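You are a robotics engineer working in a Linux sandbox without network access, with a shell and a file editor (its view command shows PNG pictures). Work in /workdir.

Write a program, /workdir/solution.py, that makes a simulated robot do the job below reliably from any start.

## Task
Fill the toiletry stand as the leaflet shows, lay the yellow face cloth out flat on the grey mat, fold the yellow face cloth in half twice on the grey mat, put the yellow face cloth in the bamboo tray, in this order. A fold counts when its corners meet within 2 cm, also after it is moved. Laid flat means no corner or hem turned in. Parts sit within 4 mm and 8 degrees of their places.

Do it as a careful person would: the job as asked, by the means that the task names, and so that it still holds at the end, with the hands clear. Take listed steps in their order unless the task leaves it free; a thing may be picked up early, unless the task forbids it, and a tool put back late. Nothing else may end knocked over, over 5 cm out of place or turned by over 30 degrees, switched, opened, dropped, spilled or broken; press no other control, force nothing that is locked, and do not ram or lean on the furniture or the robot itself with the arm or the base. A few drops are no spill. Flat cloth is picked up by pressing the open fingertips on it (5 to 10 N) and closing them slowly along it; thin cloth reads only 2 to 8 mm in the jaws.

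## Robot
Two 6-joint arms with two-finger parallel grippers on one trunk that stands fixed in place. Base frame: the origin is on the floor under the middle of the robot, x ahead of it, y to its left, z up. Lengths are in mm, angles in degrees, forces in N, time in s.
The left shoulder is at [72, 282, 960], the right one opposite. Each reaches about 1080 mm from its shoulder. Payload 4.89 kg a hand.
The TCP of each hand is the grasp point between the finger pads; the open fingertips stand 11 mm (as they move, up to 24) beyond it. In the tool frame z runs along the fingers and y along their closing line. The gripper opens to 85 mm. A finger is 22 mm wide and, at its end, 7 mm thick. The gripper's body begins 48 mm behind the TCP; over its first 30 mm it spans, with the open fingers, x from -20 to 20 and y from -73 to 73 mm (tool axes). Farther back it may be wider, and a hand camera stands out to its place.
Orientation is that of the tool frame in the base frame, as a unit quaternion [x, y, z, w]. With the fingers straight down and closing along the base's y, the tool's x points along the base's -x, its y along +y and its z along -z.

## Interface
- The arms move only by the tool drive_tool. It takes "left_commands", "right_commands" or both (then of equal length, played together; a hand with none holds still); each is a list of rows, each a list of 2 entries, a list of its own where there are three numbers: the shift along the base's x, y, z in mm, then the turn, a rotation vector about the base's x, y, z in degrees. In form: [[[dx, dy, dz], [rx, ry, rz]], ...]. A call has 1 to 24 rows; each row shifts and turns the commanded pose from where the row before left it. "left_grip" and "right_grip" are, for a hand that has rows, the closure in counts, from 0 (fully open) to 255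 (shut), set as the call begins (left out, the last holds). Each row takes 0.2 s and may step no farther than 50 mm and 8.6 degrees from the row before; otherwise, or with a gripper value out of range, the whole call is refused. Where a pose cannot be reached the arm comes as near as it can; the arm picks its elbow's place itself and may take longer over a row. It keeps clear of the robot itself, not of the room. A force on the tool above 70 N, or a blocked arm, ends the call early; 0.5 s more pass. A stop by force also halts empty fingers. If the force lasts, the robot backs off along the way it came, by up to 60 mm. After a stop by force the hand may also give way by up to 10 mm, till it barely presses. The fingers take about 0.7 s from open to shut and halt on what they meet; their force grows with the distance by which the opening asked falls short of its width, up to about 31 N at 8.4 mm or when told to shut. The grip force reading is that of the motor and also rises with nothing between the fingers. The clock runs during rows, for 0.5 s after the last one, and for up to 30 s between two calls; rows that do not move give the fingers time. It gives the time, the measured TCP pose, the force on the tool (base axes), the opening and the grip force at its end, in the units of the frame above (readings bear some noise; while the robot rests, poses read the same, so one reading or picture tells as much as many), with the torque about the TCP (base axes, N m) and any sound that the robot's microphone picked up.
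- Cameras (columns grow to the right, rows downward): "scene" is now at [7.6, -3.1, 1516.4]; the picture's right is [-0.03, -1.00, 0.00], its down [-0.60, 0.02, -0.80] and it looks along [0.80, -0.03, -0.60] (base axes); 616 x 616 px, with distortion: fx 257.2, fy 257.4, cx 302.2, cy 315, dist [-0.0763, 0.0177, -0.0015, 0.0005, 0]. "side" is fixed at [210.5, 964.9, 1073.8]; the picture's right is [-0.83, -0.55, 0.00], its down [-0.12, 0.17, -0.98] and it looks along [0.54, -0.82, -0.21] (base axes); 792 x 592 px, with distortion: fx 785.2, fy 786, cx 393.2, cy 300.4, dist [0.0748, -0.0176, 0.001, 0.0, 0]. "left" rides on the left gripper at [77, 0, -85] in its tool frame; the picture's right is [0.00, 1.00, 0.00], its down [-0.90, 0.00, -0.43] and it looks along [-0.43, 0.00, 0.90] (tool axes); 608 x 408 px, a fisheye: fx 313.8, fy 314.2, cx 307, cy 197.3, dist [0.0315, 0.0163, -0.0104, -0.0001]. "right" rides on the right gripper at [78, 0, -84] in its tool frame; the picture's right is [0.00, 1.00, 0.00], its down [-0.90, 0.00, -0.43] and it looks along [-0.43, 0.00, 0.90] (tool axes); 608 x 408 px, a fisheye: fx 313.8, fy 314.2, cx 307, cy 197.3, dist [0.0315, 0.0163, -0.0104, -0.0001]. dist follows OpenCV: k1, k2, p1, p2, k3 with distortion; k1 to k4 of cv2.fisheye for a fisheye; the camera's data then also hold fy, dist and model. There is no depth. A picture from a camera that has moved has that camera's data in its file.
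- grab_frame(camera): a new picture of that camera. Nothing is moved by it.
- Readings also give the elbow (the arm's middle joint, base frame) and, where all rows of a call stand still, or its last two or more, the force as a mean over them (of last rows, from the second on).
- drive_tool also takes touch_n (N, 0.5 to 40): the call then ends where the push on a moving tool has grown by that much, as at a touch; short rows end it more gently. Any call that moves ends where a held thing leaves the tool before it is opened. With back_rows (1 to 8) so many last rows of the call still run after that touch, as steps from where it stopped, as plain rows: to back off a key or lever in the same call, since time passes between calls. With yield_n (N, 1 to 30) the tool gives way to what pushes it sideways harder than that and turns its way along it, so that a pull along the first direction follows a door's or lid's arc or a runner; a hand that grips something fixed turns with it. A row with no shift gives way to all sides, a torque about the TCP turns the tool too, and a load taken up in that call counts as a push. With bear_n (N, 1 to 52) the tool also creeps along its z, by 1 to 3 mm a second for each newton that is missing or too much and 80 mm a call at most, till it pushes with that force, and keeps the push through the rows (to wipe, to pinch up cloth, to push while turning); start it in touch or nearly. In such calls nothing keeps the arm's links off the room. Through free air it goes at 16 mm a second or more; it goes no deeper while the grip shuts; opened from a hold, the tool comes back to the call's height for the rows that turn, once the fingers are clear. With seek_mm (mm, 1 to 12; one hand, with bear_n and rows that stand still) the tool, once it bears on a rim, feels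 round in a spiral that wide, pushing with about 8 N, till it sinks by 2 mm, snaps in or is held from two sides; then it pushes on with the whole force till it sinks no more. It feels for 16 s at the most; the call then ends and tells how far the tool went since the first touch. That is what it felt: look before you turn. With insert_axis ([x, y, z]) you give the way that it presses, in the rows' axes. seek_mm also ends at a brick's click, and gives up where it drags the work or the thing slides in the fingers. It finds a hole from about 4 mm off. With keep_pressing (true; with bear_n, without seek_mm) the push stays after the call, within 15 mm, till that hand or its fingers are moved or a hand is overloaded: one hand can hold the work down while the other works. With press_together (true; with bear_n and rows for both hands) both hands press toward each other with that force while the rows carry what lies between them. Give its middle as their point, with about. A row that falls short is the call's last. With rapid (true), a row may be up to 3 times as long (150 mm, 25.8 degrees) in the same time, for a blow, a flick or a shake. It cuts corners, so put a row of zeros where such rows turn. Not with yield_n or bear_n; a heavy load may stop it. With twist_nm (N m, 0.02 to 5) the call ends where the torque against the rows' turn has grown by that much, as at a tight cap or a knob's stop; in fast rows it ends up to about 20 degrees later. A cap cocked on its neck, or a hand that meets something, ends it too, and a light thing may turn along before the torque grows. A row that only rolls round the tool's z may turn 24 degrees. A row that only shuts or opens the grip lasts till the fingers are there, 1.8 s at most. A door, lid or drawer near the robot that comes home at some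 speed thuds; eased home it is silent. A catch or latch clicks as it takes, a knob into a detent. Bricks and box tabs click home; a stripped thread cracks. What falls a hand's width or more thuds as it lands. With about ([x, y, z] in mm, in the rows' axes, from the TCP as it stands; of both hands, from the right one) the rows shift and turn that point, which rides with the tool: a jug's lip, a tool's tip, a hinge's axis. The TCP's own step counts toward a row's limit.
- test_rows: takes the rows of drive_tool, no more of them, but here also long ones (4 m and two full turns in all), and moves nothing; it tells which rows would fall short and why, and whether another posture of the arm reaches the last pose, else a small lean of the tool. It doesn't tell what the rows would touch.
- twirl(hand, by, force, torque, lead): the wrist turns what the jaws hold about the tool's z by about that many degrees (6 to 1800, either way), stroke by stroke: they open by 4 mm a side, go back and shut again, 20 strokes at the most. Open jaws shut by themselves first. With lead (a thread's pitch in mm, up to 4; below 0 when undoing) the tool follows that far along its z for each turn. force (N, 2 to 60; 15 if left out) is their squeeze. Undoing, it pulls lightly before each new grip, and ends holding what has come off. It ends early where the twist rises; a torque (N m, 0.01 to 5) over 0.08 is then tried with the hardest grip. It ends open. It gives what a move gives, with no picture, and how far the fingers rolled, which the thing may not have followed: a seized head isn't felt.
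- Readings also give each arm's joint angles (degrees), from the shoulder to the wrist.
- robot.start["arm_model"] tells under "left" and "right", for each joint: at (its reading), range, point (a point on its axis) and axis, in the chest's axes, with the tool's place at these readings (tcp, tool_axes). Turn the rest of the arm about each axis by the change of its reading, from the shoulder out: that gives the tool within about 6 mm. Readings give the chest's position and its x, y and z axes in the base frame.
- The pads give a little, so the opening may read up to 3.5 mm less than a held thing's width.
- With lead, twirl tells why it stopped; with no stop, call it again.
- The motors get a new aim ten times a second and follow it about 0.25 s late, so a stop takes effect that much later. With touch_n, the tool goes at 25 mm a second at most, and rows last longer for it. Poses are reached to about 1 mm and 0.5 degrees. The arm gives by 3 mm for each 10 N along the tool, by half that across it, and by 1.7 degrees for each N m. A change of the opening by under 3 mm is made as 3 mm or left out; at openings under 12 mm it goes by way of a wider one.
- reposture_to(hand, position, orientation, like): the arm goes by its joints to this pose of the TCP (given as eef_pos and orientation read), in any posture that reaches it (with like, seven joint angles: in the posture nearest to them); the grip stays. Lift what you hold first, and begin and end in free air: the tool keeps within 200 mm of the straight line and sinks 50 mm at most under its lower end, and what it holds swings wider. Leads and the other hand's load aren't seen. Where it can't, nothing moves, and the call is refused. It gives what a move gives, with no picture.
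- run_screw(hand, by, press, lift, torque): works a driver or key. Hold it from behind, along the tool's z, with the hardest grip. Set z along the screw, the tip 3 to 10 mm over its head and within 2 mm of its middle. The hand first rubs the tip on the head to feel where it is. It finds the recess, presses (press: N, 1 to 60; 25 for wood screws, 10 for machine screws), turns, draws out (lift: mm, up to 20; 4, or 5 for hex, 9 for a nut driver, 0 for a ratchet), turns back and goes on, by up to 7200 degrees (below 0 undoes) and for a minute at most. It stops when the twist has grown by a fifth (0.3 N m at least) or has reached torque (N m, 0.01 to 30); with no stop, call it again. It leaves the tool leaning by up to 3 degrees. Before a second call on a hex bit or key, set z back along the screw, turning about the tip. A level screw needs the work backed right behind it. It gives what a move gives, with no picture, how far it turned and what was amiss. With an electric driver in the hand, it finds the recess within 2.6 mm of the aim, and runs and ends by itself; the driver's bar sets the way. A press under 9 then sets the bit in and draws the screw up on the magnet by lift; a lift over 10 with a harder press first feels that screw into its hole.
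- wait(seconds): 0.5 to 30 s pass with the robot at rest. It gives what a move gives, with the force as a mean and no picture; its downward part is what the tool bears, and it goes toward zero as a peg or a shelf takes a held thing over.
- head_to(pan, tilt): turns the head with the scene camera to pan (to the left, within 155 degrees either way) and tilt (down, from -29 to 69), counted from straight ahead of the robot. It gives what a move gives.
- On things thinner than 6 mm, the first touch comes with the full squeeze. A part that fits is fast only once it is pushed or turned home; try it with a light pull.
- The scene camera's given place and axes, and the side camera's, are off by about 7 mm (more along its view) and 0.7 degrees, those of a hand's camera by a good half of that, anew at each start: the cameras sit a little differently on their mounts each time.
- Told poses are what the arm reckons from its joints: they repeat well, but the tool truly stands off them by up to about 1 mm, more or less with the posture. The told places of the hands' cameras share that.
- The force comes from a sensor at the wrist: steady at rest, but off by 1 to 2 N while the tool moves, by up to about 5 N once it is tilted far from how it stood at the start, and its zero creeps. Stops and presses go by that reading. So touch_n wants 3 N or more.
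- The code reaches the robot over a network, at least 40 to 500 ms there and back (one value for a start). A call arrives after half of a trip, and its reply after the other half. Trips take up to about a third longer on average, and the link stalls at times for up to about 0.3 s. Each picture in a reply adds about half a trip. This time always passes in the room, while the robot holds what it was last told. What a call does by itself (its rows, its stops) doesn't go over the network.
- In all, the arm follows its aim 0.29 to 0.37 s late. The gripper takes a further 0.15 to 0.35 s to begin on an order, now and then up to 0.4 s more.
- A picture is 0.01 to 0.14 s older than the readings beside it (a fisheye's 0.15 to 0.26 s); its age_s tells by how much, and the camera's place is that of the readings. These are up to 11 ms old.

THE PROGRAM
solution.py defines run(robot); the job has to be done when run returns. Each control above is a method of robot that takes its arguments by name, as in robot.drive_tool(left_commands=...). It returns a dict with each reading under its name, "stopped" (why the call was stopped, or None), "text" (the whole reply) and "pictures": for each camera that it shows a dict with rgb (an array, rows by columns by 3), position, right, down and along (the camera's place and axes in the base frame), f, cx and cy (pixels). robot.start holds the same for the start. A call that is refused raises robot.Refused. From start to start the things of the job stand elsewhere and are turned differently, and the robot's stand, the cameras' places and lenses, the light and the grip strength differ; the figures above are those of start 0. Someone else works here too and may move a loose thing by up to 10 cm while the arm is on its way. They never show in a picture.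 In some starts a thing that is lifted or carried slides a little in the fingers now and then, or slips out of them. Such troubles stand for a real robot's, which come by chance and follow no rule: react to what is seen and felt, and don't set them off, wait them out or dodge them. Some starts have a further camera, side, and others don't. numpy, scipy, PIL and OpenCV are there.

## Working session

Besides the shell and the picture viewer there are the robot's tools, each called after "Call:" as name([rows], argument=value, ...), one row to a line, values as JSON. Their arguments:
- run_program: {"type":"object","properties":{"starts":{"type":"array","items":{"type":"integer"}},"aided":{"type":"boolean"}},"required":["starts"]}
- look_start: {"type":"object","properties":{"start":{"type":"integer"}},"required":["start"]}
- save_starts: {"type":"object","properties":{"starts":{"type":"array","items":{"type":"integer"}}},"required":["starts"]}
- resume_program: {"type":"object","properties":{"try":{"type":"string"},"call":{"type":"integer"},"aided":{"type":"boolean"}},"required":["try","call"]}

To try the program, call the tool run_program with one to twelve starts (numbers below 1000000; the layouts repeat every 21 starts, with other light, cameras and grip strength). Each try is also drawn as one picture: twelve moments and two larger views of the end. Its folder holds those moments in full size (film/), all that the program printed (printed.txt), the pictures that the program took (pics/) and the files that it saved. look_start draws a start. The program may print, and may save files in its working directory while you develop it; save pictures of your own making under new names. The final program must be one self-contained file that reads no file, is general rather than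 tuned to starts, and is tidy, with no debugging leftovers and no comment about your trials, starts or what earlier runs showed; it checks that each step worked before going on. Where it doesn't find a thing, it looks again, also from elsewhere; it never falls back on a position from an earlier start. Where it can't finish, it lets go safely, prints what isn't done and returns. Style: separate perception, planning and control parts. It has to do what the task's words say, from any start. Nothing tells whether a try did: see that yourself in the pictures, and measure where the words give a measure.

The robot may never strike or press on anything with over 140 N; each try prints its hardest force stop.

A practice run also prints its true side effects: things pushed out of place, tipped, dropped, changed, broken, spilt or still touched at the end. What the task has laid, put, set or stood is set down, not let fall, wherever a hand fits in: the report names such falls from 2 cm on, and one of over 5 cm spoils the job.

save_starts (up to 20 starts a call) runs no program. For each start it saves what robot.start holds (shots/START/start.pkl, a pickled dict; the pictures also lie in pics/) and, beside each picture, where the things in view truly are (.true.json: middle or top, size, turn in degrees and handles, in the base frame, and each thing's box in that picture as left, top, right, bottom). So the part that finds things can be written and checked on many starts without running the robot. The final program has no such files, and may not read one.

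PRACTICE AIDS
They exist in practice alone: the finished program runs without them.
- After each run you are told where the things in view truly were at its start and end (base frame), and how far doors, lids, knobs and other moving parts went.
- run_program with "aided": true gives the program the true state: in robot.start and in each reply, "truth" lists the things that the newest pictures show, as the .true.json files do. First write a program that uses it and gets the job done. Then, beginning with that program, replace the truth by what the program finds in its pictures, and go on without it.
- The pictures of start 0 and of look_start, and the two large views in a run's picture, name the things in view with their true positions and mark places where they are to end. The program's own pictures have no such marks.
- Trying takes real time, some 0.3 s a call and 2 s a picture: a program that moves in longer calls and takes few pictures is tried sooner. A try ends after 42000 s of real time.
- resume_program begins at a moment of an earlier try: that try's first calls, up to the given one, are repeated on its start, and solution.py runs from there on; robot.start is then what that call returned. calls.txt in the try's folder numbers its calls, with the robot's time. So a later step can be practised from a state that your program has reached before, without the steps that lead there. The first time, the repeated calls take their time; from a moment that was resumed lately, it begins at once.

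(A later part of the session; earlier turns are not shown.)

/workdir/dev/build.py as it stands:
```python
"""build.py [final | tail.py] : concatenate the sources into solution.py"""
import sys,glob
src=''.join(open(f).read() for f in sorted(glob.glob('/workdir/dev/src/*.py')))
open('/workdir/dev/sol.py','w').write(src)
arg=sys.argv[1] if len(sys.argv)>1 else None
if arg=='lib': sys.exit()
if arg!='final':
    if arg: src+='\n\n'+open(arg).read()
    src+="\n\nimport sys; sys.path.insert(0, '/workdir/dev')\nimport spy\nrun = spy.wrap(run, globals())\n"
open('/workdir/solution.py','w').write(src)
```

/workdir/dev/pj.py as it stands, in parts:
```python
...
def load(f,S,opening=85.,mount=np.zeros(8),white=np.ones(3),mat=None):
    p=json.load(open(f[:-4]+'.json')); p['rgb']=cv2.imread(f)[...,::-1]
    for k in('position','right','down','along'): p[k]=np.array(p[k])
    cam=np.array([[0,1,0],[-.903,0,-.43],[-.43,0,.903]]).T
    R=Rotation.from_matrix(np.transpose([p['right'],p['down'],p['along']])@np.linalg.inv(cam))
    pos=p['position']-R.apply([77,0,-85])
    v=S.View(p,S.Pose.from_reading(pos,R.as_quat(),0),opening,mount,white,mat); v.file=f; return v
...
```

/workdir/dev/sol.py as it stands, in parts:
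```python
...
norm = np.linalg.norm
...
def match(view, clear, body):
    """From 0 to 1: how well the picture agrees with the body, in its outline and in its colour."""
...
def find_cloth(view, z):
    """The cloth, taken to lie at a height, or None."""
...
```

Call:
run_program(starts=[148,149,150,151,152,153,154,155,156,157,158,159], aided=true)

```text
start 148: the program ran to its end; ended at 632 s after 268 calls; force stops 0; side effects: none; picture: runs/116_start148/film.png
truly, at the start (base frame, mm): toiletry stand middle [757.0, 157.0, 751.0], turned -87.0 degrees; footed soap dish middle [707.0, 274.0, 756.0], turned 126.0 degrees; shampoo bottle middle [1044.0, 295.0, 782.0], turned 138.0 degrees; shower gel bottle middle [699.0, 401.0, 782.0], turned 0.0 degrees; lotion bottle middle [876.0, 294.0, 782.0], turned -134.0 degrees; tooth mug middle [790.0, 422.0, 777.0], turned -33.0 degrees; round guest soap middle [614.0, 294.0, 750.0], turned 41.0 degrees; yellow face cloth middle [981.0, -470.0, 758.0], its own corners [[1070.0, -406.0, 743.0], [1004.0, -538.0, 743.0], [949.0, -568.0, 743.0], [898.0, -351.0, 747.0]], 36% lying open; grey mat top [785.0, -100.0, 743.0], turned -90.0 degrees; bamboo tray top [731.0, -417.0, 746.0], turned -83.0 degrees; bamboo tray middle [731.0, -417.0, 753.0], turned -83.0 degrees
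truly, at the end (base frame, mm): toiletry stand middle [757.0, 157.0, 751.0], turned -87.0 degrees; footed soap dish middle [707.0, 274.0, 756.0], turned 126.0 degrees; shampoo bottle middle [1044.0, 295.0, 782.0], turned 138.0 degrees; shower gel bottle middle [699.0, 401.0, 782.0], turned 0.0 degrees; lotion bottle middle [876.0, 294.0, 782.0], turned -134.0 degrees; tooth mug middle [790.0, 422.0, 777.0], turned -33.0 degrees; round guest soap middle [614.0, 294.0, 750.0], turned 41.0 degrees; yellow face cloth middle [727.0, -426.0, 761.0], its own corners [[677.0, -506.0, 749.0], [677.0, -506.0, 755.0], [668.0, -490.0, 760.0], [659.0, -482.0, 765.0]], 25% lying open; grey mat top [785.0, -100.0, 743.0], turned -90.0 degrees; bamboo tray top [731.0, -417.0, 746.0], turned -83.0 degrees; bamboo tray middle [731.0, -417.0, 753.0], turned -83.0 degrees

start 149: the program ran to its end; ended at 627 s after 260 calls; force stops 0; side effects: none; picture: runs/116_start149/film.png
truly, at the start (base frame, mm): toiletry stand middle [785.0, 250.0, 751.0], turned -90.0 degrees; footed soap dish middle [639.0, 353.0, 756.0], turned -101.0 degrees; shampoo bottle middle [831.0, 325.0, 782.0], turned -151.0 degrees; shower gel bottle middle [943.0, 424.0, 782.0], turned 72.0 degrees; lotion bottle middle [854.0, 404.0, 782.0], turned -142.0 degrees; tooth mug middle [939.0, 341.0, 777.0], turned 2.0 degrees; round guest soap middle [683.0, 554.0, 750.0], turned 155.0 degrees; yellow face cloth middle [991.0, -328.0, 760.0], its own corners [[1052.0, -236.0, 743.0], [1046.0, -376.0, 743.0], [1014.0, -432.0, 743.0], [871.0, -253.0, 748.0]], 36% lying open; grey mat top [785.0, 0.0, 743.0], turned -90.0 degrees; bamboo tray top [709.0, -328.0, 746.0], turned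 -90.0 degrees; bamboo tray middle [709.0, -328.0, 753.0], turned -90.0 degrees
truly, at the end (base frame, mm): toiletry stand middle [785.0, 250.0, 751.0], turned -90.0 degrees; footed soap dish middle [639.0, 353.0, 756.0], turned -101.0 degrees; shampoo bottle middle [831.0, 325.0, 782.0], turned -151.0 degrees; shower gel bottle middle [943.0, 424.0, 782.0], turned 72.0 degrees; lotion bottle middle [854.0, 404.0, 782.0], turned -142.0 degrees; tooth mug middle [939.0, 341.0, 777.0], turned 2.0 degrees; round guest soap middle [683.0, 554.0, 750.0], turned 155.0 degrees; yellow face cloth middle [700.0, -334.0, 758.0], its own corners [[633.0, -400.0, 757.0], [637.0, -392.0, 764.0], [637.0, -392.0, 749.0], [640.0, -400.0, 752.0]], 28% lying open; grey mat top [785.0, 0.0, 743.0], turned -90.0 degrees; bamboo tray top [709.0, -328.0, 746.0], turned -90.0 degrees; bamboo tray middle [709.0, -328.0, 753.0], turned -90.0 degrees

start 150: the program ran to its end; ended at 576 s after 226 calls; force stops 0; side effects: none; picture: runs/116_start150/film.png
truly, at the start (base frame, mm): toiletry stand middle [830.0, 259.0, 751.0], turned -92.0 degrees; footed soap dish middle [657.0, 424.0, 756.0], turned 131.0 degrees; shampoo bottle middle [660.0, 340.0, 782.0], turned -54.0 degrees; shower gel bottle middle [830.0, 439.0, 782.0], turned 71.0 degrees; lotion bottle middle [958.0, 441.0, 782.0], turned 173.0 degrees; tooth mug middle [756.0, 391.0, 777.0], turned -58.0 degrees; round guest soap middle [765.0, 519.0, 750.0], turned -3.0 degrees; yellow face cloth middle [961.0, -360.0, 758.0], its own corners [[1036.0, -285.0, 743.0], [993.0, -421.0, 745.0], [951.0, -463.0, 743.0], [859.0, -261.0, 748.0]], 36% lying open; grey mat top [785.0, 0.0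, 743.0], turned -90.0 degrees; bamboo tray top [733.0, -318.0, 746.0], turned -84.0 degrees; bamboo tray middle [733.0, -318.0, 753.0], turned -84.0 degrees
truly, at the end (base frame, mm): toiletry stand middle [830.0, 259.0, 751.0], turned -92.0 degrees; footed soap dish middle [657.0, 424.0, 756.0], turned 131.0 degrees; shampoo bottle middle [660.0, 340.0, 782.0], turned -54.0 degrees; shower gel bottle middle [830.0, 439.0, 782.0], turned 71.0 degrees; lotion bottle middle [958.0, 441.0, 782.0], turned 173.0 degrees; tooth mug middle [756.0, 391.0, 777.0], turned -58.0 degrees; round guest soap middle [765.0, 519.0, 750.0], turned -3.0 degrees; yellow face cloth middle [734.0, 4.0, 750.0], its own corners [[832.0, -108.0, 746.0], [768.0, 160.0, 751.0], [820.0, 121.0, 746.0], [755.0, -148.0, 753.0]], 54% lying open; grey mat top [785.0, 0.0, 743.0], turned -90.0 degrees; bamboo tray top [733.0, -318.0, 746.0], turned -84.0 degrees; bamboo tray middle [733.0, -318.0, 753.0], turned -84.0 degrees

start 151: the program ran to its end; ended at 565 s after 217 calls; force stops 0; side effects: none; picture: runs/116_start151/film.png
truly, at the start (base frame, mm): toiletry stand middle [808.0, 251.0, 751.0], turned -95.0 degrees; footed soap dish middle [869.0, 351.0, 756.0], turned 171.0 degrees; shampoo bottle middle [688.0, 528.0, 782.0], turned 43.0 degrees; shower gel bottle middle [725.0, 375.0, 782.0], turned -121.0 degrees; lotion bottle middle [899.0, 435.0, 782.0], turned -98.0 degrees; tooth mug middle [822.0, 510.0, 777.0], turned -132.0 degrees; round guest soap middle [655.0, 433.0, 750.0], turned -22.0 degrees; yellow face cloth middle [1021.0, -300.0, 757.0], its own corners [[1083.0, -207.0, 743.0], [1063.0, -355.0, 743.0], [1021.0, -406.0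, 743.0], [907.0, -212.0, 748.0]], 37% lying open; grey mat top [785.0, 0.0, 743.0], turned -90.0 degrees; bamboo tray top [720.0, -321.0, 746.0], turned -81.0 degrees; bamboo tray middle [720.0, -321.0, 753.0], turned -81.0 degrees
truly, at the end (base frame, mm): toiletry stand middle [808.0, 251.0, 751.0], turned -95.0 degrees; footed soap dish middle [869.0, 351.0, 756.0], turned 171.0 degrees; shampoo bottle middle [688.0, 528.0, 782.0], turned 43.0 degrees; shower gel bottle middle [725.0, 375.0, 782.0], turned -121.0 degrees; lotion bottle middle [899.0, 435.0, 782.0], turned -98.0 degrees; tooth mug middle [822.0, 510.0, 777.0], turned -132.0 degrees; round guest soap middle [655.0, 433.0, 750.0], turned -22.0 degrees; yellow face cloth middle [750.0, -1.0, 748.0], its own corners [[723.0, 131.0, 754.0], [871.0, 145.0, 746.0], [878.0, -141.0, 746.0], [652.0, -76.0, 762.0]], 78% lying open; grey mat top [785.0, 0.0, 743.0], turned -90.0 degrees; bamboo tray top [720.0, -321.0, 746.0], turned -81.0 degrees; bamboo tray middle [720.0, -321.0, 753.0], turned -81.0 degrees

start 152: the program ran to its end; ended at 739 s after 293 calls; force stops 0; side effects: none; picture: runs/116_start152/film.png
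truly, at the start (base frame, mm): toiletry stand middle [798.0, 211.0, 751.0], turned -89.0 degrees; footed soap dish middle [642.0, 312.0, 756.0], turned -130.0 degrees; shampoo bottle middle [808.0, 333.0, 782.0], turned 121.0 degrees; shower gel bottle middle [888.0, 358.0, 782.0], turned -159.0 degrees; lotion bottle middle [759.0, 449.0, 782.0], turned -153.0 degrees; tooth mug middle [738.0, 301.0, 777.0], turned -23.0 degrees; round guest soap middle [690.0, 407.0, 750.0], turned -71.0 degrees; yellow face cloth middle [1001.0, -354.0, 757.0], its own corners [[1084.0, -278.0, 743.0], [1029.0, -418.0, 743.0], [979.0, -457.0, 743.0], [920.0, -240.0, 747.0]], 36% lying open; grey mat top [785.0, -50.0, 743.0], turned -90.0 degrees; bamboo tray top [724.0, -410.0, 746.0], turned -85.0 degrees; bamboo tray middle [724.0, -410.0, 753.0], turned -85.0 degrees
truly, at the end (base frame, mm): toiletry stand middle [798.0, 211.0, 751.0], turned -89.0 degrees; footed soap dish middle [642.0, 312.0, 756.0], turned -130.0 degrees; shampoo bottle middle [808.0, 333.0, 782.0], turned 121.0 degrees; shower gel bottle middle [888.0, 358.0, 782.0], turned -159.0 degrees; lotion bottle middle [759.0, 449.0, 782.0], turned -153.0 degrees; tooth mug middle [738.0, 301.0, 777.0], turned -23.0 degrees; round guest soap middle [690.0, 407.0, 750.0], turned -71.0 degrees; yellow face cloth middle [716.0, -415.0, 758.0], its own corners [[666.0, -500.0, 760.0], [658.0, -486.0, 766.0], [668.0, -493.0, 749.0], [674.0, -501.0, 756.0]], 28% lying open; grey mat top [785.0, -50.0, 743.0], turned -90.0 degrees; bamboo tray top [724.0, -410.0, 746.0], turned -85.0 degrees; bamboo tray middle [724.0, -410.0, 753.0], turned -85.0 degrees

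start 153: the program ran to its end; ended at 709 s after 272 calls; force stops 0; side effects: none; picture: runs/116_start153/film.png
truly, at the start (base frame, mm): toiletry stand middle [782.0, 245.0, 751.0], turned -91.0 degrees; footed soap dish middle [877.0, 377.0, 756.0], turned 0.0 degrees; shampoo bottle middle [887.0, 547.0, 782.0], turned 13.0 degrees; shower gel bottle middle [980.0, 262.0, 782.0], turned 54.0 degrees; lotion bottle middle [711.0, 334.0, 782.0], turned -162.0 degrees; tooth mug middle [802.0, 368.0, 777.0], turned -6.0 degrees; round guest soap middle [814.0, 521.0, 750.0], turned -1.0 degrees; yellow face cloth middle [984.0, -329.0, 760.0], its own corners [[1045.0, -236.0, 743.0], [1036.0, -377.0, 743.0], [1005.0, -432.0, 743.0], [865.0, -254.0, 748.0]], 36% lying open; grey mat top [785.0, 0.0, 743.0], turned -90.0 degrees; bamboo tray top [712.0, -332.0, 746.0], turned -93.0 degrees; bamboo tray middle [712.0, -332.0, 753.0], turned -93.0 degrees
truly, at the end (base frame, mm): toiletry stand middle [782.0, 245.0, 751.0], turned -91.0 degrees; footed soap dish middle [877.0, 377.0, 756.0], turned 0.0 degrees; shampoo bottle middle [887.0, 547.0, 782.0], turned 13.0 degrees; shower gel bottle middle [980.0, 262.0, 782.0], turned 54.0 degrees; lotion bottle middle [711.0, 334.0, 782.0], turned -162.0 degrees; tooth mug middle [802.0, 368.0, 777.0], turned -6.0 degrees; round guest soap middle [814.0, 521.0, 750.0], turned -1.0 degrees; yellow face cloth middle [705.0, -332.0, 760.0], its own corners [[638.0, -401.0, 758.0], [645.0, -393.0, 766.0], [642.0, -396.0, 749.0], [645.0, -403.0, 754.0]], 26% lying open; grey mat top [785.0, 0.0, 743.0], turned -90.0 degrees; bamboo tray top [712.0, -332.0, 746.0], turned -93.0 degrees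; bamboo tray middle [712.0, -332.0, 753.0], turned -93.0 degrees

start 154: the program ran to its end; ended at 759 s after 291 calls; force stops 0; side effects: none; picture: runs/116_start154/film.png
truly, at the start (base frame, mm): toiletry stand middle [804.0, 232.0, 751.0], turned -90.0 degrees; footed soap dish middle [676.0, 327.0, 756.0], turned -68.0 degrees; shampoo bottle middle [663.0, 450.0, 782.0], turned -62.0 degrees; shower gel bottle middle [953.0, 510.0, 782.0], turned 20.0 degrees; lotion bottle middle [804.0, 388.0, 782.0], turned 113.0 degrees; tooth mug middle [955.0, 427.0, 777.0], turned -175.0 degrees; round guest soap middle [981.0, 315.0, 750.0], turned 171.0 degrees; yellow face cloth middle [974.0, -349.0, 759.0], its own corners [[1036.0, -261.0, 743.0], [1017.0, -404.0, 743.0], [976.0, -454.0, 743.0], [857.0, -269.0, 748.0]], 35% lying open; grey mat top [785.0, 0.0, 743.0], turned -90.0 degrees; bamboo tray top [713.0, -356.0, 746.0], turned -87.0 degrees; bamboo tray middle [713.0, -356.0, 753.0], turned -87.0 degrees
truly, at the end (base frame, mm): toiletry stand middle [804.0, 232.0, 751.0], turned -90.0 degrees; footed soap dish middle [676.0, 327.0, 756.0], turned -68.0 degrees; shampoo bottle middle [663.0, 450.0, 782.0], turned -62.0 degrees; shower gel bottle middle [953.0, 510.0, 782.0], turned 20.0 degrees; lotion bottle middle [804.0, 388.0, 782.0], turned 113.0 degrees; tooth mug middle [955.0, 427.0, 777.0], turned -175.0 degrees; round guest soap middle [981.0, 315.0, 750.0], turned 171.0 degrees; yellow face cloth middle [712.0, -358.0, 758.0], its own corners [[652.0, -430.0, 754.0], [644.0, -421.0, 749.0], [644.0, -417.0, 766.0], [650.0, -433.0, 760.0]], 28% lying open; grey mat top [785.0, 0.0, 743.0], turned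 -90.0 degrees; bamboo tray top [713.0, -356.0, 746.0], turned -87.0 degrees; bamboo tray middle [713.0, -356.0, 753.0], turned -87.0 degrees

start 155: the program ran to its end; ended at 690 s after 275 calls; force stops 0; side effects: none; picture: runs/116_start155/film.png
truly, at the start (base frame, mm): toiletry stand middle [794.0, 245.0, 751.0], turned -86.0 degrees; footed soap dish middle [729.0, 392.0, 756.0], turned -69.0 degrees; shampoo bottle middle [836.0, 382.0, 782.0], turned -71.0 degrees; shower gel bottle middle [783.0, 554.0, 782.0], turned 116.0 degrees; lotion bottle middle [964.0, 499.0, 782.0], turned -131.0 degrees; tooth mug middle [931.0, 383.0, 777.0], turned 141.0 degrees; round guest soap middle [721.0, 489.0, 750.0], turned 74.0 degrees; yellow face cloth middle [1015.0, -328.0, 759.0], its own corners [[1077.0, -239.0, 743.0], [1065.0, -377.0, 743.0], [1033.0, -432.0, 743.0], [897.0, -248.0, 748.0]], 36% lying open; grey mat top [785.0, 0.0, 743.0], turned -90.0 degrees; bamboo tray top [715.0, -334.0, 746.0], turned -88.0 degrees; bamboo tray middle [715.0, -334.0, 753.0], turned -88.0 degrees
truly, at the end (base frame, mm): toiletry stand middle [794.0, 245.0, 751.0], turned -86.0 degrees; footed soap dish middle [729.0, 392.0, 756.0], turned -69.0 degrees; shampoo bottle middle [836.0, 382.0, 782.0], turned -71.0 degrees; shower gel bottle middle [783.0, 554.0, 782.0], turned 116.0 degrees; lotion bottle middle [964.0, 499.0, 782.0], turned -131.0 degrees; tooth mug middle [931.0, 383.0, 777.0], turned 141.0 degrees; round guest soap middle [721.0, 489.0, 750.0], turned 74.0 degrees; yellow face cloth middle [709.0, -338.0, 758.0], its own corners [[644.0, -408.0, 754.0], [640.0, -396.0, 749.0], [648.0, -398.0, 766.0],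 [645.0, -410.0, 760.0]], 28% lying open; grey mat top [785.0, 0.0, 743.0], turned -90.0 degrees; bamboo tray top [715.0, -334.0, 746.0], turned -88.0 degrees; bamboo tray middle [715.0, -334.0, 753.0], turned -88.0 degrees

start 156: the program ran to its end; ended at 641 s after 262 calls; force stops 0; side effects: none; picture: runs/116_start156/film.png
truly, at the start (base frame, mm): toiletry stand middle [790.0, 154.0, 751.0], turned -95.0 degrees; footed soap dish middle [728.0, 443.0, 756.0], turned -119.0 degrees; shampoo bottle middle [641.0, 448.0, 782.0], turned -120.0 degrees; shower gel bottle middle [859.0, 279.0, 782.0], turned -11.0 degrees; lotion bottle middle [641.0, 253.0, 782.0], turned 53.0 degrees; tooth mug middle [933.0, 283.0, 777.0], turned -36.0 degrees; round guest soap middle [739.0, 309.0, 750.0], turned -74.0 degrees; yellow face cloth middle [1011.0, -400.0, 758.0], its own corners [[1074.0, -308.0, 743.0], [1048.0, -457.0, 744.0], [1012.0, -501.0, 743.0], [903.0, -314.0, 747.0]], 35% lying open; grey mat top [785.0, -100.0, 743.0], turned -90.0 degrees; bamboo tray top [699.0, -460.0, 746.0], turned -91.0 degrees; bamboo tray middle [699.0, -460.0, 753.0], turned -91.0 degrees
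truly, at the end (base frame, mm): toiletry stand middle [790.0, 154.0, 751.0], turned -95.0 degrees; footed soap dish middle [728.0, 443.0, 756.0], turned -119.0 degrees; shampoo bottle middle [641.0, 448.0, 782.0], turned -120.0 degrees; shower gel bottle middle [859.0, 279.0, 782.0], turned -11.0 degrees; lotion bottle middle [641.0, 253.0, 782.0], turned 53.0 degrees; tooth mug middle [933.0, 283.0, 777.0], turned -36.0 degrees; round guest soap middle [739.0, 309.0, 750.0], turned -74.0 degrees; yellow face cloth middle [697.0, -463.0, 758.0], its own corners [[622.0, -513.0, 765.0], [632.0, -536.0, 761.0], [632.0, -532.0, 755.0], [629.0, -525.0, 749.0]], 28% lying open; grey mat top [785.0, -100.0, 743.0], turned -90.0 degrees; bamboo tray top [699.0, -460.0, 746.0], turned -91.0 degrees; bamboo tray middle [699.0, -460.0, 753.0], turned -91.0 degrees

start 157: the program ran to its end; ended at 598 s after 248 calls; force stops 0; side effects: none; picture: runs/116_start157/film.png
truly, at the start (base frame, mm): toiletry stand middle [834.0, 301.0, 751.0], turned -88.0 degrees; footed soap dish middle [617.0, 399.0, 756.0], turned 17.0 degrees; shampoo bottle middle [825.0, 409.0, 782.0], turned 129.0 degrees; shower gel bottle middle [736.0, 623.0, 782.0], turned 5.0 degrees; lotion bottle middle [884.0, 529.0, 782.0], turned -26.0 degrees; tooth mug middle [942.0, 435.0, 777.0], turned -64.0 degrees; round guest soap middle [640.0, 488.0, 750.0], turned -126.0 degrees; yellow face cloth middle [1009.0, -288.0, 760.0], its own corners [[1074.0, -199.0, 743.0], [1060.0, -339.0, 743.0], [1027.0, -392.0, 743.0], [892.0, -208.0, 748.0]], 35% lying open; grey mat top [785.0, 50.0, 743.0], turned -90.0 degrees; bamboo tray top [715.0, -251.0, 746.0], turned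 -94.0 degrees; bamboo tray middle [715.0, -251.0, 753.0], turned -94.0 degrees
truly, at the end (base frame, mm): toiletry stand middle [834.0, 301.0, 751.0], turned -88.0 degrees; footed soap dish middle [617.0, 399.0, 756.0], turned 17.0 degrees; shampoo bottle middle [825.0, 409.0, 782.0], turned 129.0 degrees; shower gel bottle middle [736.0, 623.0, 782.0], turned 5.0 degrees; lotion bottle middle [884.0, 529.0, 782.0], turned -26.0 degrees; tooth mug middle [942.0, 435.0, 777.0], turned -64.0 degrees; round guest soap middle [640.0, 488.0, 750.0], turned -126.0 degrees; yellow face cloth middle [699.0, -21.0, 761.0], its own corners [[707.0, 31.0, 779.0], [816.0, 74.0, 761.0], [588.0, -52.0, 776.0], [664.0, -65.0, 746.0]], 35% lying open; grey mat top [785.0, 50.0, 743.0], turned -90.0 degrees; bamboo tray top [715.0, -251.0, 746.0], turned -94.0 degrees; bamboo tray middle [715.0, -251.0, 753.0], turned -94.0 degrees

start 158: the program ran to its end; ended at 572 s after 232 calls; force stops 0; side effects: none; picture: runs/116_start158/film.png
truly, at the start (base frame, mm): toiletry stand middle [841.0, 236.0, 751.0], turned -91.0 degrees; footed soap dish middle [823.0, 554.0, 756.0], turned -127.0 degrees; shampoo bottle middle [978.0, 445.0, 782.0], turned 73.0 degrees; shower gel bottle middle [631.0, 358.0, 782.0], turned -128.0 degrees; lotion bottle middle [802.0, 311.0, 782.0], turned 77.0 degrees; tooth mug middle [793.0, 409.0, 777.0], turned -134.0 degrees; round guest soap middle [946.0, 362.0, 750.0], turned -151.0 degrees; yellow face cloth middle [983.0, -288.0, 760.0], its own corners [[1027.0, -190.0, 743.0], [1036.0, -332.0, 743.0], [1013.0, -389.0, 743.0], [862.0, -219.0, 747.0]], 34% lying open; grey mat top [785.0, 0.0, 743.0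], turned -90.0 degrees; bamboo tray top [711.0, -346.0, 746.0], turned -99.0 degrees; bamboo tray middle [711.0, -346.0, 753.0], turned -99.0 degrees
truly, at the end (base frame, mm): toiletry stand middle [841.0, 236.0, 751.0], turned -91.0 degrees; footed soap dish middle [823.0, 554.0, 756.0], turned -127.0 degrees; shampoo bottle middle [978.0, 445.0, 782.0], turned 73.0 degrees; shower gel bottle middle [631.0, 358.0, 782.0], turned -128.0 degrees; lotion bottle middle [802.0, 311.0, 782.0], turned 77.0 degrees; tooth mug middle [793.0, 409.0, 777.0], turned -134.0 degrees; round guest soap middle [946.0, 362.0, 750.0], turned -151.0 degrees; yellow face cloth middle [692.0, -27.0, 750.0], its own corners [[611.0, -83.0, 773.0], [602.0, 96.0, 748.0], [771.0, 123.0, 748.0], [833.0, -155.0, 750.0]], 74% lying open; grey mat top [785.0, 0.0, 743.0], turned -90.0 degrees; bamboo tray top [711.0, -346.0, 746.0], turned -99.0 degrees; bamboo tray middle [711.0, -346.0, 753.0], turned -99.0 degrees

start 159: the program ran to its end; ended at 751 s after 319 calls; force stops 0; side effects: none; picture: runs/116_start159/film.png
truly, at the start (base frame, mm): toiletry stand middle [844.0, 271.0, 751.0], turned -87.0 degrees; footed soap dish middle [622.0, 362.0, 756.0], turned -157.0 degrees; shampoo bottle middle [849.0, 511.0, 782.0], turned -83.0 degrees; shower gel bottle middle [719.0, 388.0, 782.0], turned 169.0 degrees; lotion bottle middle [787.0, 391.0, 782.0], turned -61.0 degrees; tooth mug middle [667.0, 462.0, 777.0], turned 98.0 degrees; round guest soap middle [874.0, 375.0, 750.0], turned -109.0 degrees; yellow face cloth middle [1027.0, -274.0, 758.0], its own corners [[1089.0, -184.0, 743.0], [1075.0, -328.0, 743.0], [1038.0, -378.0,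 743.0], [910.0, -193.0, 748.0]], 36% lying open; grey mat top [785.0, 0.0, 743.0], turned -90.0 degrees; bamboo tray top [733.0, -352.0, 746.0], turned -93.0 degrees; bamboo tray middle [733.0, -352.0, 753.0], turned -93.0 degrees
truly, at the end (base frame, mm): toiletry stand middle [844.0, 271.0, 751.0], turned -87.0 degrees; footed soap dish middle [622.0, 362.0, 756.0], turned -157.0 degrees; shampoo bottle middle [849.0, 511.0, 782.0], turned -83.0 degrees; shower gel bottle middle [719.0, 388.0, 782.0], turned 169.0 degrees; lotion bottle middle [787.0, 391.0, 782.0], turned -61.0 degrees; tooth mug middle [667.0, 462.0, 777.0], turned 98.0 degrees; round guest soap middle [874.0, 375.0, 750.0], turned -109.0 degrees; yellow face cloth middle [728.0, -351.0, 758.0], its own corners [[660.0, -403.0, 768.0], [659.0, -421.0, 761.0], [659.0, -417.0, 755.0], [659.0, -409.0, 749.0]], 27% lying open; grey mat top [785.0, 0.0, 743.0], turned -90.0 degrees; bamboo tray top [733.0, -352.0, 746.0], turned -93.0 degrees; bamboo tray middle [733.0, -352.0, 753.0], turned -93.0 degrees
```

```bash
cd /workdir; cp dev/final_110.py solution.py; cd runs; for d in 116_*; do echo "== $d"; grep "^R " $d/log.txt | cut -c1-110; done
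```

```text
== 116_start148
R flat [2, 3, 0, 1] [2, 0, 11, 3] 1.0 t 185 at [ 9. -6.]
R half False [2, -9, 10] [8, -12, 3] [1, 11, 6, 3]
R fold2   xy  9 3d 18 [[1, -9, 8], [6, -6, 14], [0, -3, 18]] z0 746 top 783
R flat [0, 1, 2, 3] [6, 7, 0, 4] 1.0 t 440 at [-6. -7.]
R half True [-1, 2, 5] [1, -3, 13] [3, 8, 16, 3]
R fold2   xy 12 3d 19 [[-1, 3, 6], [1, -8, 9], [1, 4, 19]] z0 746 top 786
R tray0   xy 20 3d 22 [[0, -1, 6], [0, -8, 11], [-6, 11, 18]] z0 749 top 784
R  gy4/6  xy 21 3d 27 [[0, -1, 6], [-5, 10, 11], [-11, 17, 18]] z0 749 top 783
R  gy4/6  xy 30 3d 34 [[0, 0, 6], [-7, 17, 11], [-15, 26, 16]] z0 749 top 784
== 116_start149
R flat [3, 0, 1, 2] [10, 0, 5, 20] 1.0 t 187 at [ 6. 10.]
R half True [0, -5, 6] [0, -6, 9] [6, 12, 12, 3]
R fold2   xy 14 3d 20 [[0, -6, 6], [4, -13, 15], [1, 0, 19]] z0 746 top 774
R flat [2, 3, 0, 1] [12, 6, 0, 10] 1.0 t 434 at [ 4. -0.]
R half True [4, -8, 4] [-5, -10, 5] [7, 11, 11, 6]
R fold2   xy 11 3d 19 [[4, -8, 4], [-1, -11, 9], [1, -4, 19]] z0 747 top 780
R tray1   xy 11 3d 17 [[5, -9, 4], [-2, -9, 8], [0, 1, 17]] z0 751 top 780
R  gd4/6  xy 10 3d 16 [[5, -8, 3], [-2, -8, 8], [1, 1, 16]] z0 749 top 780
R  gd4/6  xy  9 3d 15 [[3, -8, 3], [-4, -8, 8], [0, 0, 15]] z0 749 top 781
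== 116_start150
R flat [2, 3, 0, 1] [6, 5, 5, 10] 1.0 t 188 at [3. 1.]
R half False [5, -10, 7] [-10, -13, 5] [5, 12, 8, 3]
R fold2   xy 13 3d 20 [[3, -10, 8], [0, -13, 15], [1, -4, 20]] z0 746 top 780
== 116_start151
R flat [2, 3, 0, 1] [3, 0, 3, 7] 0.99 t 301 at [3. 7.]
R half True [4, -6, 12] [-3, -9, 13] [2, 14, 13, 0]
R fold2   xy  7 3d 22 [[2, -7, 7], [-1, -7, 13], [0, -1, 22]] z0 746 top 781
== 116_start152
R flat [3, 2, 1, 0] [7, 0, 0, 0] 1.0 t 237 at [0. 5.]
R half True [0, -6, 6] [-10, -10, 13] [4, 10, 13, 0]
R fold2   xy 12 3d 23 [[0, -7, 5], [-2, -11, 11], [5, -1, 22]] z0 746 top 778
R flat [2, 3, 0, 1] [9, 0, 0, 10] 1.0 t 534 at [ 0. -2.]
R half True [5, -10, 10] [-4, -10, 7] [6, 16, 14, 7]
R fold2   xy  9 3d 17 [[2, -9, 6], [-3, -8, 11], [-3, -2, 17]] z0 747 top 779
R tray1   xy 16 3d 19 [[4, -9, 7], [-4, -7, 11], [-5, 3, 17]] z0 749 top 780
R  gy4/6  xy 22 3d 24 [[5, -8, 7], [-4, -7, 11], [-9, 8, 16]] z0 749 top 784
R  gy4/6  xy 22 3d 24 [[5, -8, 7], [-3, -7, 11], [-9, 8, 17]] z0 749 top 784
== 116_start153
R flat [2, 3, 0, 1] [1, 4, 0, 10] 1.0 t 205 at [2. 1.]
R half False [3, -9, 12] [-12, -12, 6] [0, 12, 9, 3]
R fold2   xy 16 3d 28 [[2, -11, 5], [1, -14, 11], [11, -12, 23]] z0 746 top 780
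R flat [2, 3, 0, 1] [9, 1, 0, 9] 1.0 t 497 at [10. -2.]
R half True [2, -10, 7] [-9, -9, 5] [8, 15, 11, 6]
R fold2   xy 10 3d 18 [[1, -10, 6], [-5, -9, 11], [2, -6, 17]] z0 747 top 781
R tray1   xy 10 3d 16 [[1, -9, 6], [-6, -7, 9], [-3, 0, 16]] z0 749 top 782
R  gd4/6  xy 11 3d 17 [[2, -9, 5], [-4, -6, 9], [2, 2, 17]] z0 749 top 782
R  gd4/6  xy 11 3d 18 [[3, -7, 5], [-4, -5, 9], [3, 3, 17]] z0 749 top 781
== 116_start154
R flat [2, 3, 0, 1] [2, 5, 8, 2] 1.0 t 201 at [ 10. -10.]
R half True [-4, 2, 5] [8, -1, 6] [0, 5, 6, 0]
R fold2   xy 18 3d 22 [[-4, 2, 6], [7, -11, 16], [-3, 4, 21]] z0 746 top 781
R flat [1, 0, 3, 2] [0, 2, 0, 0] 1.0 t 550 at [ 13. -14.]
R half True [3, -11, 9] [-4, -9, 14] [0, 9, 14, 0]
R fold2   xy 16 3d 21 [[2, -11, 4], [1, -16, 9], [3, -6, 20]] z0 746 top 785
R tray1   xy 15 3d 19 [[7, -10, 5], [4, -14, 11], [3, -2, 19]] z0 749 top 786
R  gy12/4 xy 15 3d 18 [[7, -10, 5], [5, -12, 11], [3, 3, 17]] z0 749 top 786
R  gy12/4 xy 17 3d 19 [[8, -9, 5], [5, -12, 11], [0, 4, 17]] z0 749 top 786
== 116_start155
R flat [2, 3, 0, 1] [1, 6, 0, 10] 1.0 t 192 at [2. 2.]
R half False [2, -8, 4] [-9, -12, 5] [0, 4, 9, 4]
R fold2   xy 18 3d 20 [[2, -9, 5], [5, -17, 9], [6, -7, 16]] z0 746 top 783
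R flat [1, 0, 3, 2] [3, 1, 0, 7] 1.0 t 506 at [3. 2.]
R half False [2, -10, 10] [-8, -12, 12] [2, 12, 13, 1]
R fold2   xy 16 3d 19 [[1, -10, 5], [2, -16, 10], [7, -6, 17]] z0 746 top 783
R tray1   xy 19 3d 21 [[4, -13, 5], [5, -18, 10], [8, -6, 18]] z0 749 top 782
R  gd12/4 xy 16 3d 19 [[4, -12, 5], [5, -15, 11], [9, -2, 17]] z0 749 top 782
R  gd12/4 xy 15 3d 19 [[4, -12, 5], [5, -14, 11], [8, -2, 17]] z0 749 top 783
== 116_start156
R flat [2, 3, 0, 1] [6, 5, 4, 6] 1.0 t 189 at [ -9. -10.]
R half True [5, 1, 5] [-1, -8, 8] [2, 7, 13, 5]
R fold2   xy 14 3d 17 [[5, 0, 5], [1, -8, 12], [-3, 5, 16]] z0 747 top 785
R flat [3, 2, 1, 0] [5, 0, 0, 4] 1.0 t 443 at [-10.   5.]
R half True [1, -6, 8] [2, -9, 16] [4, 12, 17, 1]
R fold2   xy 16 3d 19 [[1, -6, 5], [5, -15, 9], [2, -3, 19]] z0 746 top 782
R tray0   xy 17 3d 18 [[3, -6, 5], [3, -13, 11], [-3, 3, 18]] z0 750 top 782
R  gy4/6  xy 24 3d 24 [[3, -7, 6], [3, -12, 12], [-6, 10, 16]] z0 749 top 783
R  gy4/6  xy 25 3d 25 [[3, -7, 6], [3, -11, 12], [-7, 12, 16]] z0 749 top 783
== 116_start157
R flat [2, 3, 0, 1] [5, 5, 0, 7] 1.0 t 178 at [3. 1.]
R half True [4, -5, 13] [-8, -8, 7] [0, 13, 9, 2]
R fold2   xy  9 3d 20 [[2, -6, 7], [-5, -8, 12], [1, -1, 20]] z0 746 top 781
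== 116_start158
R flat [2, 3, 0, 1] [2, 3, 0, 8] 1.0 t 184 at [5. 1.]
R half True [1, -6, 12] [-3, -9, 8] [1, 13, 10, 2]
R fold2   xy 20 3d 24 [[-1, -6, 5], [3, -20, 6], [0, -4, 23]] z0 746 top 782
== 116_start159
R flat [3, 2, 1, 0] [6, 0, 0, 8] 1.0 t 216 at [3. 5.]
R half True [2, -7, 5] [-5, -10, 11] [4, 9, 11, 0]
R fold2   xy 11 3d 23 [[2, -8, 5], [1, -11, 12], [5, -2, 22]] z0 746 top 778
R flat [3, 2, 1, 0] [9, 3, 3, 5] 1.0 t 563 at [ 2. -1.]
R half True [-1, -5, 6] [-3, -7, 14] [5, 11, 14, 0]
R fold2   xy 12 3d 21 [[-1, -4, 6], [0, -10, 12], [1, 2, 21]] z0 746 top 777
R tray1   xy 15 3d 20 [[1, -9, 6], [1, -14, 12], [-1, 1, 20]] z0 749 top 779
R  gd12/4 xy 17 3d 20 [[0, -9, 6], [1, -13, 12], [0, 4, 20]] z0 749 top 779
R  gd12/4 xy 18 3d 20 [[0, -8, 6], [1, -12, 12], [1, 6, 19]] z0 749 top 779
```

```bash
cd /workdir/runs; for d in 116_start148 116_start150 116_start153 116_start155; do echo "== $d"; grep -B14 "^R half False" $d/log.txt | grep "find_cloth\|find_layer_ends\|judge\|R half" | cut -c1-220; done; cat ../dev/gaps.py | head -40
```

```text
== 116_start148
   > find_cloth Cloth([139.6 291. ] b4.7 w6.4 whole=True [[811, 35], [670, 44], [656, -253], [795, -249]])
   > judge_folded True
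   > judge_folded True
R half False [2, -9, 10] [8, -12, 3] [1, 11, 6, 3]
== 116_start150
   > find_cloth Cloth([142.1 293.9] b7.6 w6.1 whole=True [[800, 149], [655, 146], [658, -152], [797, -141]])
   > judge_folded True
   > judge_folded True
R half False [5, -10, 7] [-10, -13, 5] [5, 12, 8, 3]
== 116_start153
   > find_cloth Cloth([145.7 296.1] b9.9 w7.2 whole=True [[797, 149], [648, 145], [658, -155], [799, -143]])
   > judge_folded True
   > judge_folded True
R half False [3, -9, 12] [-12, -12, 6] [0, 12, 9, 3]
== 116_start155
   > find_cloth Cloth([144.2 294.5] b8.5 w6.6 whole=True [[799, 149], [653, 146], [660, -152], [802, -141]])
   > judge_folded True
   > judge_folded True
R half False [2, -8, 4] [-9, -12, 5] [0, 4, 9, 4]
   > find_cloth Cloth([144.2 291.1] b7.1 w8.1 whole=True [[803, 144], [656, 144], [662, -154], [802, -141]])
   > judge_folded True
   > judge_folded True
R half False [2, -10, 10] [-8, -12, 12] [2, 12, 13, 1]
"""gaps.py run.. : the sequence of judgements, with seen / true gaps"""
import sys,glob,re,ast,numpy as np
for r in sys.argv[1:]:
  for d in sorted(glob.glob('/workdir/runs/%03d_*'%int(r))):
    out=[]; c=None; pos=None; hand=None
    for l in open(d+'/log.txt'):
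        if l.startswith('      C'): c=np.array(ast.literal_eval(l[8:l.rindex(']')+1]))
        m=re.search(r'look (\w+) gap_at',l)
        if m: hand=m[1]
        if '> find_corner_gap' in l:
            s=float(l.split()[2]); t='?'
            if c is not None:
                q=c[:,:2]
                if np.ptp(q,axis=0).max()>150: q=q[np.argsort(q[:,1])][2:] if hand=='left' else q[np.argsort(q[:,1])][:2]
                t='%.0f'%np.linalg.norm(q[:,None]-q,axis=2).max()
            out.append(f'{s:.0f}/{t}')
        for k,v in (('plan_unfurling','u'),('plan_corner_pair Pinch','p'),('plan_first_fold','F1'),('plan_second_fold','F2'),('look right pick_folded','push'),('plan_carry','CARRY'),('judge_folded False','x'),('judge_unmoved False','MOVED'),('plan_middle','m')):
            if k in l: out.append(v)
    print(d[18:],' '.join(out))
```

```bash
cd /workdir/dev; python3 build.py lib; cat > fo.py <<'EOF'
"""fo.py runs.. : estimates and truth round both folds"""
import sys,glob,re,ast,pickle,numpy as np
import sol as S, spy
np.set_printoptions(precision=0,suppress=True,linewidth=220)
rows=[]
for r in sys.argv[1:]:
  for d in sorted(glob.glob('/workdir/runs/%03d_*'%int(r))):
    last=None; cur=None
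    for l in open(d+'/log.txt'):
        m=re.match(r'\[(\d+)\] look (\w+) locate_cloth',l)
        if m: last=d+'/v%03d_locate_cloth.pkl'%int(m[1])
        for key,n in (('R flat',1),('R half',2),('R fold2',4)):
            if l.startswith(key):
                if n==1: cur=dict(d=d[-12:],order=ast.literal_eval(l[7:19]))
                v=spy.load(last,S); c=S.find_cloth(v,v.mat.z+5*(n-.4))
                cur[n]=dict(t=np.array(v.known['yellow face cloth']['own_corners'])[cur['order']],corners=c.corners,points=c.corner_points,outline=c.outline,file=last)
                if n==4 and 2 in cur: rows.append(cur)
pickle.dump(rows,open('/tmp/fo.pkl','wb'))
f=lambda a:'(%3.0f,%3.0f)'%tuple(a[:2])
print('            err NL    err NR    err FL    err FR   | L4 moved  L1 moved | half errNL errNR(L1) | L3-L4     L2-L1   | L1 moved  L4-L1')
for r in rows:
    a,b,c=r[1],r[2],r[4]
    print(r['d'][-3:],r['order'][3],'%2.0f%3.0f'%tuple(a['t'][[3,2],2]-746),*(f(a['points'][i]-a['t'][j,:2]) for i,j in ((1,3),(2,0),(0,2),(3,1))),'|',f(b['t'][3]-a['t'][3]),f(b['t'][0]-a['t'][0]),'|',f(b['corners'][1]-b['t'][3,:2]),f(b['corners'][2]-b['t'][0,:2]),'|',f(b['t'][2]-b['t'][3]),f(b['t'][1]-b['t'][0]),'|',f(c['t'][0]-b['t'][0]),f(c['t'][3]-c['t'][0]),f(c['t'][2]-c['t'][0]),'%.0f'%np.linalg.norm(b['t'][3,:2]-b['t'][0,:2]))
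EOF
python3 fo.py 116
```

```text
            err NL    err NR    err FL    err FR   | L4 moved  L1 moved | half errNL errNR(L1) | L3-L4     L2-L1   | L1 moved  L4-L1
148 1  3 11 (  3,  0) (  2, -1) (  7, -0) (  0,  1) | ( 10,  1) ( 17, -3) | (  1,  0) (  1,-11) | (  8,-12) (  2, -9) | (  0,  0) (  0, -3) (  6, -6) 286
148 3  4  0 (  1,  1) (  1, -0) (  1, -2) (  5, -1) | ( 15, -1) ( 15, -5) | (  2, -0) ( -1, -1) | (  1, -3) ( -1,  2) | (  0, -1) (  1,  4) (  1, -8) 286
149 2 20  5 ( -0,  4) (  2, -2) (  4, -1) (  2,  1) | (  7,  6) ( 17, -5) | (  2, -3) (  1, -7) | (  0, -6) (  0, -5) | ( -1,  0) (  1,  0) (  4,-13) 288
149 1 10  0 (  1,  2) (  2, -3) (  1, -2) (  4, -1) | ( 15,  3) ( 14, -5) | ( -2, -2) (  1,-11) | ( -5,-10) (  4, -8) | ( -1,  0) (  1, -4) ( -1,-11) 288
150 1 10  5 (  2,  2) (  1,  1) (  2,  1) (  3, -0) | ( 16,  3) ( 15,  1) | ( -5, -1) (  1,-10) | (-10,-13) (  5,-10) | (  0,  0) (  1, -4) (  0,-13) 289
151 1  7  3 (  2,  3) (  0, -0) (  1, -1) ( -0, -1) | ( 13,  9) ( 16, -4) | ( -1, -2) (  1, -8) | ( -3, -9) (  4, -6) | (  0,  0) (  0, -1) ( -1, -7) 288
152 0  0  0 (  2, -0) (  2, -0) (  2, -1) (  2,  2) | ( 16,  2) ( 16,  0) | ( -7, -4) (  2, -6) | (-10,-10) (  0, -6) | (  0,  0) (  5, -1) ( -2,-11) 289
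152 1 10  0 (  1,  2) (  1, -0) (  0, -0) (  1,  1) | ( 16,  0) ( 15, -1) | ( -1, -2) (  1,-11) | ( -4,-10) (  5,-10) | ( -1, -1) ( -3, -2) ( -3, -8) 287
153 1 10  0 (  0,  3) (  0, -1) (  0, -1) (  3, -1) | ( 14,  2) ( 16, -2) | (-11, -1) (  1,-12) | (-12,-12) (  3, -9) | ( -2,  4) ( 11,-12) (  1,-14) 289
153 1  9  0 ( -0,  1) ( -0, -1) (  0, -1) (  1, -1) | ( 15, -1) ( 16, -4) | ( -6, -1) ( -4,-12) | ( -9, -9) (  2,-10) | ( -2,  0) (  2, -6) ( -5, -9) 286
154 1  2  8 (  2,  1) (  2, -1) (  5, -0) (  4,  0) | ( 13, -1) ( 18, -6) | (  2, -0) (  1,  0) | (  8, -1) ( -4,  2) | (  0,  0) ( -3,  4) (  7,-11) 286
154 2  0  0 (  1, -0) (  3, -2) (  1, -2) ( -0,  0) | ( 15,  1) ( 16, -3) | ( -1, -2) (  4,-11) | ( -4, -9) (  3,-11) | (  0,  0) (  3, -6) (  1,-16) 285
155 1 10  0 (  2,  2) (  2,  0) (  1, -2) (  4, -1) | ( 16,  1) ( 19,  1) | ( -6, -1) (  1,-11) | ( -9,-12) (  2, -8) | (  0,  0) (  6, -7) (  5,-17) 288
155 2  7  0 (  1,  1) (  2, -1) (  2, -1) (  1,  1) | ( 16,  2) ( 18, -1) | ( -5, -2) (  2,-12) | ( -8,-12) (  2,-10) | (  0,  0) (  7, -6) (  2,-16) 288
156 1  6  4 (  1,  0) (  1, -1) (  2, -1) (  2, -1) | ( 17,  1) ( 12, -3) | (  1, -4) ( -2, -1) | ( -1, -8) (  5,  1) | (  0,  0) ( -3,  5) (  1, -8) 288
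156 0  4  0 (  1, -1) (  2, -2) (  1, -1) (  1,  1) | ( 10,  1) ( 18, -4) | ( -1, -4) (  3, -8) | (  2, -9) (  1, -6) | ( -1,  0) (  2, -3) (  5,-15) 288
157 1  7  0 (  1,  0) (  1, -1) (  0, -1) (  3, -1) | ( 17,  2) ( 16,  0) | ( -4, -1) (  0, -8) | ( -8, -8) (  4, -5) | (  0,  0) (  1, -1) ( -5, -8) 287
158 1  8  0 (  1,  2) (  1,  1) (  1, -2) (  2,  2) | ( 11, -2) ( 19, -6) | ( -1, -3) (  1, -7) | ( -3, -9) (  1, -6) | (  0,  0) (  0, -4) (  3,-20) 288
159 0  8  0 (  2,  2) (  2, -1) (  1, -1) (  1,  1) | ( 13,  4) ( 17, -2) | ( -2, -2) (  3, -8) | ( -5,-10) (  2, -7) | (  0,  0) (  5, -2) (  1,-11) 289
159 0  5  3 (  2,  2) (  1, -1) (  2,  1) (  3, -0) | ( 16,  1) ( 18, -2) | ( -0, -1) (  0, -5) | ( -3, -7) ( -1, -5) | ( -1, -1) (  1,  2) (  0,-10) 288
```

```bash
cd /workdir/runs; grep -h " lead " 116_start14[89]/log.txt 116_start15[23]/log.txt | grep -o " w[0-9.]*" | tr -d 'w\n'; echo; grep -n "set_opening" ../dev/src/*.py; sed -n 150,182p ../dev/src/32_plan_cloth.py; python3 ../dev/gaps.py 116
```

```text
 4.3 4.3 4.3 4.3 4.3 4.3 4.3 2.5 4.3 2.5 4.3 2.9 4.3 7.2 3.2 3.2 3.6 3.6 4.7 3.6 4.7 3.6 4.0 6.8 4.0 6.8 4.0 3.6 8.6 10.1 10.1 10.1 6.0 5.6 5.6 4.4 5.6 4.4 5.6 4.0 6.0 4.0 6.0 4.4 4.0 10.4 5.2 5.2 12.3 12.3 7.2 12.3 7.2 12.0 4.0 4.4 4.0 4.4 6.0 4.0 8.5 10.0 9.6 9.6 4.3 4.3 4.3 6.5 4.3 6.5 4.3 4.9 5.9 5.2 6.5 4.3 4.3 4.3 4.3 4.3 4.3 7.2 5.9 5.9 4.9 4.9 3.6 4.9 3.6 4.9 5.6 5.2 5.6 5.2 4.3 4.3 4.3 4.3 4.3 4.3 6.8 10.1 10.1 10.1 4.8 4.8 4.8 4.1 4.8 4.1 4.8 4.4 4.8 4.4 4.8 6.3 4.8 7.8 3.7 3.7 5.2 5.2 4.8 7.0 4.8 7.0 4.8 5.9 5.2 5.9 5.2 3.0 6.3 3.0 6.3 5.9 4.4 7.0 10.4 10.4 10.4
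../dev/src/40_control.py:81:    def set_opening(self, hands, opening, rows=1, **options):
../dev/src/52_stand.py:80:        self.arms.set_opening([self.HAND], 0)
../dev/src/52_stand.py:120:        self.arms.set_opening([self.HAND], 0)
../dev/src/52_stand.py:191:        self.arms.set_opening([self.HAND], max(release_opening(part), self.arms.opening(self.HAND)))
../dev/src/54_cloth.py:153:        self.arms.set_opening(hands, 0)
../dev/src/54_cloth.py:163:        self.arms.set_opening(hands, opening)
../dev/src/54_cloth.py:286:            self.arms.set_opening(["right"], 58)
../dev/src/54_cloth.py:288:            self.arms.set_opening(["right"], 0)
../dev/src/54_cloth.py:291:            self.arms.set_opening(["right"], FULL_OPENING)
../dev/src/54_cloth.py:322:        self.arms.set_opening(["right"], 36)
../dev/src/60_run.py:9:            arms.set_opening([hand], min(FULL_OPENING, arms.opening(hand) + 25))

def plan_close_look(corner, inward, z):
    """A hand's pose that has its camera straight over a corner of the cloth."""
    pose = Pose(at_height(corner, z + 155), bearing(inward), -10 * inward)
    return pose.moved(pose.pos - pose.to_base(CAMERA_PLACE))


def plan_stretching(poses, mat, manner):
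    """The ways of both hands, as far apart as they are, to let the cloth hang and to lay it on the mat:
    "away" from the robot, loosely "toward" it, or turned "over". A station gives the place on the mat, the height,
    the share of the turn that squares the hem, and how far the fingers point away from the robot."""
    left, right = (tips_of(poses[hand])[:2] for hand in HANDS)
    span, turn, start = norm(left - right), wrap(90 - bearing(left - right)), mat.to_local((left + right) / 2)

    def station(hand, x, y, height, share=1.0, lean=0.0):
        return tips_at(hand, mat.to_base([x, y]) + SIDE[hand] * span / 2 * heading(90 - turn * (1 - share)),
                       mat.z + height, np.clip(poses[hand].yaw + share * turn, -135, 135), (lean, 0))

    if manner == "away":
        hanging = [(*start, 90, 0), (*(start + [-120, 0]) / 2, 220, 0.5), (-150, 0, 310), (-202, 0, 294)]
        laying = [(-202, 0, 244), (-132, 0, 224), (48, 0, 64), (98, 0, 21), (113, 0, 16)]
    elif manner == "toward":
        hanging = [(*start, 94, 0), (*(start + [-60, 0]) / 2, 214, 0.5), (-80, -30, 344), (105, -45, 344)]
        laying = [(95, -45, 294), (5, -40, 204), (-100, -15, 74), (-130, 0, 28)]
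    else:
        hanging = [(*start, 90, 0), (*(start + [20, 0]) / 2, 220, 0.5), (60, 0, 310), (160, 0, 294)]
        laying = [(160, 0, 244), (112, 0, 224, 1, 10), (-48, 0, 74, 1, 30), (-93, 0, 30, 1, 30), (-108, 0, 13, 1, 30)]
    return [{hand: [station(hand, *place) for place in way] for hand in HANDS} for way in (hanging, laying)]


def fold_way(hand, pose, goal, z, arc):
    """A hand's way from where it pinched to a goal. The arc gives the share of the way, the fingertips' height
    over z and how far the fingers point back toward the crease."""
start148 u p F1 F2 u u p F1 4/3 4/2 F2 push CARRY 21/20 33/30
start149 u p F1 4/6 3/5 F2 u u p F1 12/11 4/9 F2 push CARRY 9/11 6/9
start150 u p F1 F2 u u p u p p
start151 u p u p F1 11/9 6/7 F2 u u p
start152 u p p F1 14/14 4/6 F2 u u p p F1 11/11 4/11 F2 push CARRY 10/16 27/22
start153 u p F1 F2 u u p p F1 14/13 3/10 F2 push CARRY 8/10 8/11
start154 u p F1 7/8 3/4 F2 u u u p F1 11/10 2/11 F2 push CARRY 15/15 20/17
start155 u p F1 F2 u u p p F1 F2 push CARRY 11/19 14/15
start156 u p F1 5/8 5/5 F2 u u p F1 6/9 4/6 F2 push CARRY 19/17 29/25
start157 u p F1 14/11 5/6 F2 u u u u u
start158 u p F1 12/9 3/6 F2 u u p p p u
start159 u p p F1 12/11 6/7 F2 u u u p p F1 8/8 4/5 F2 push CARRY 15/15 18/18
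```

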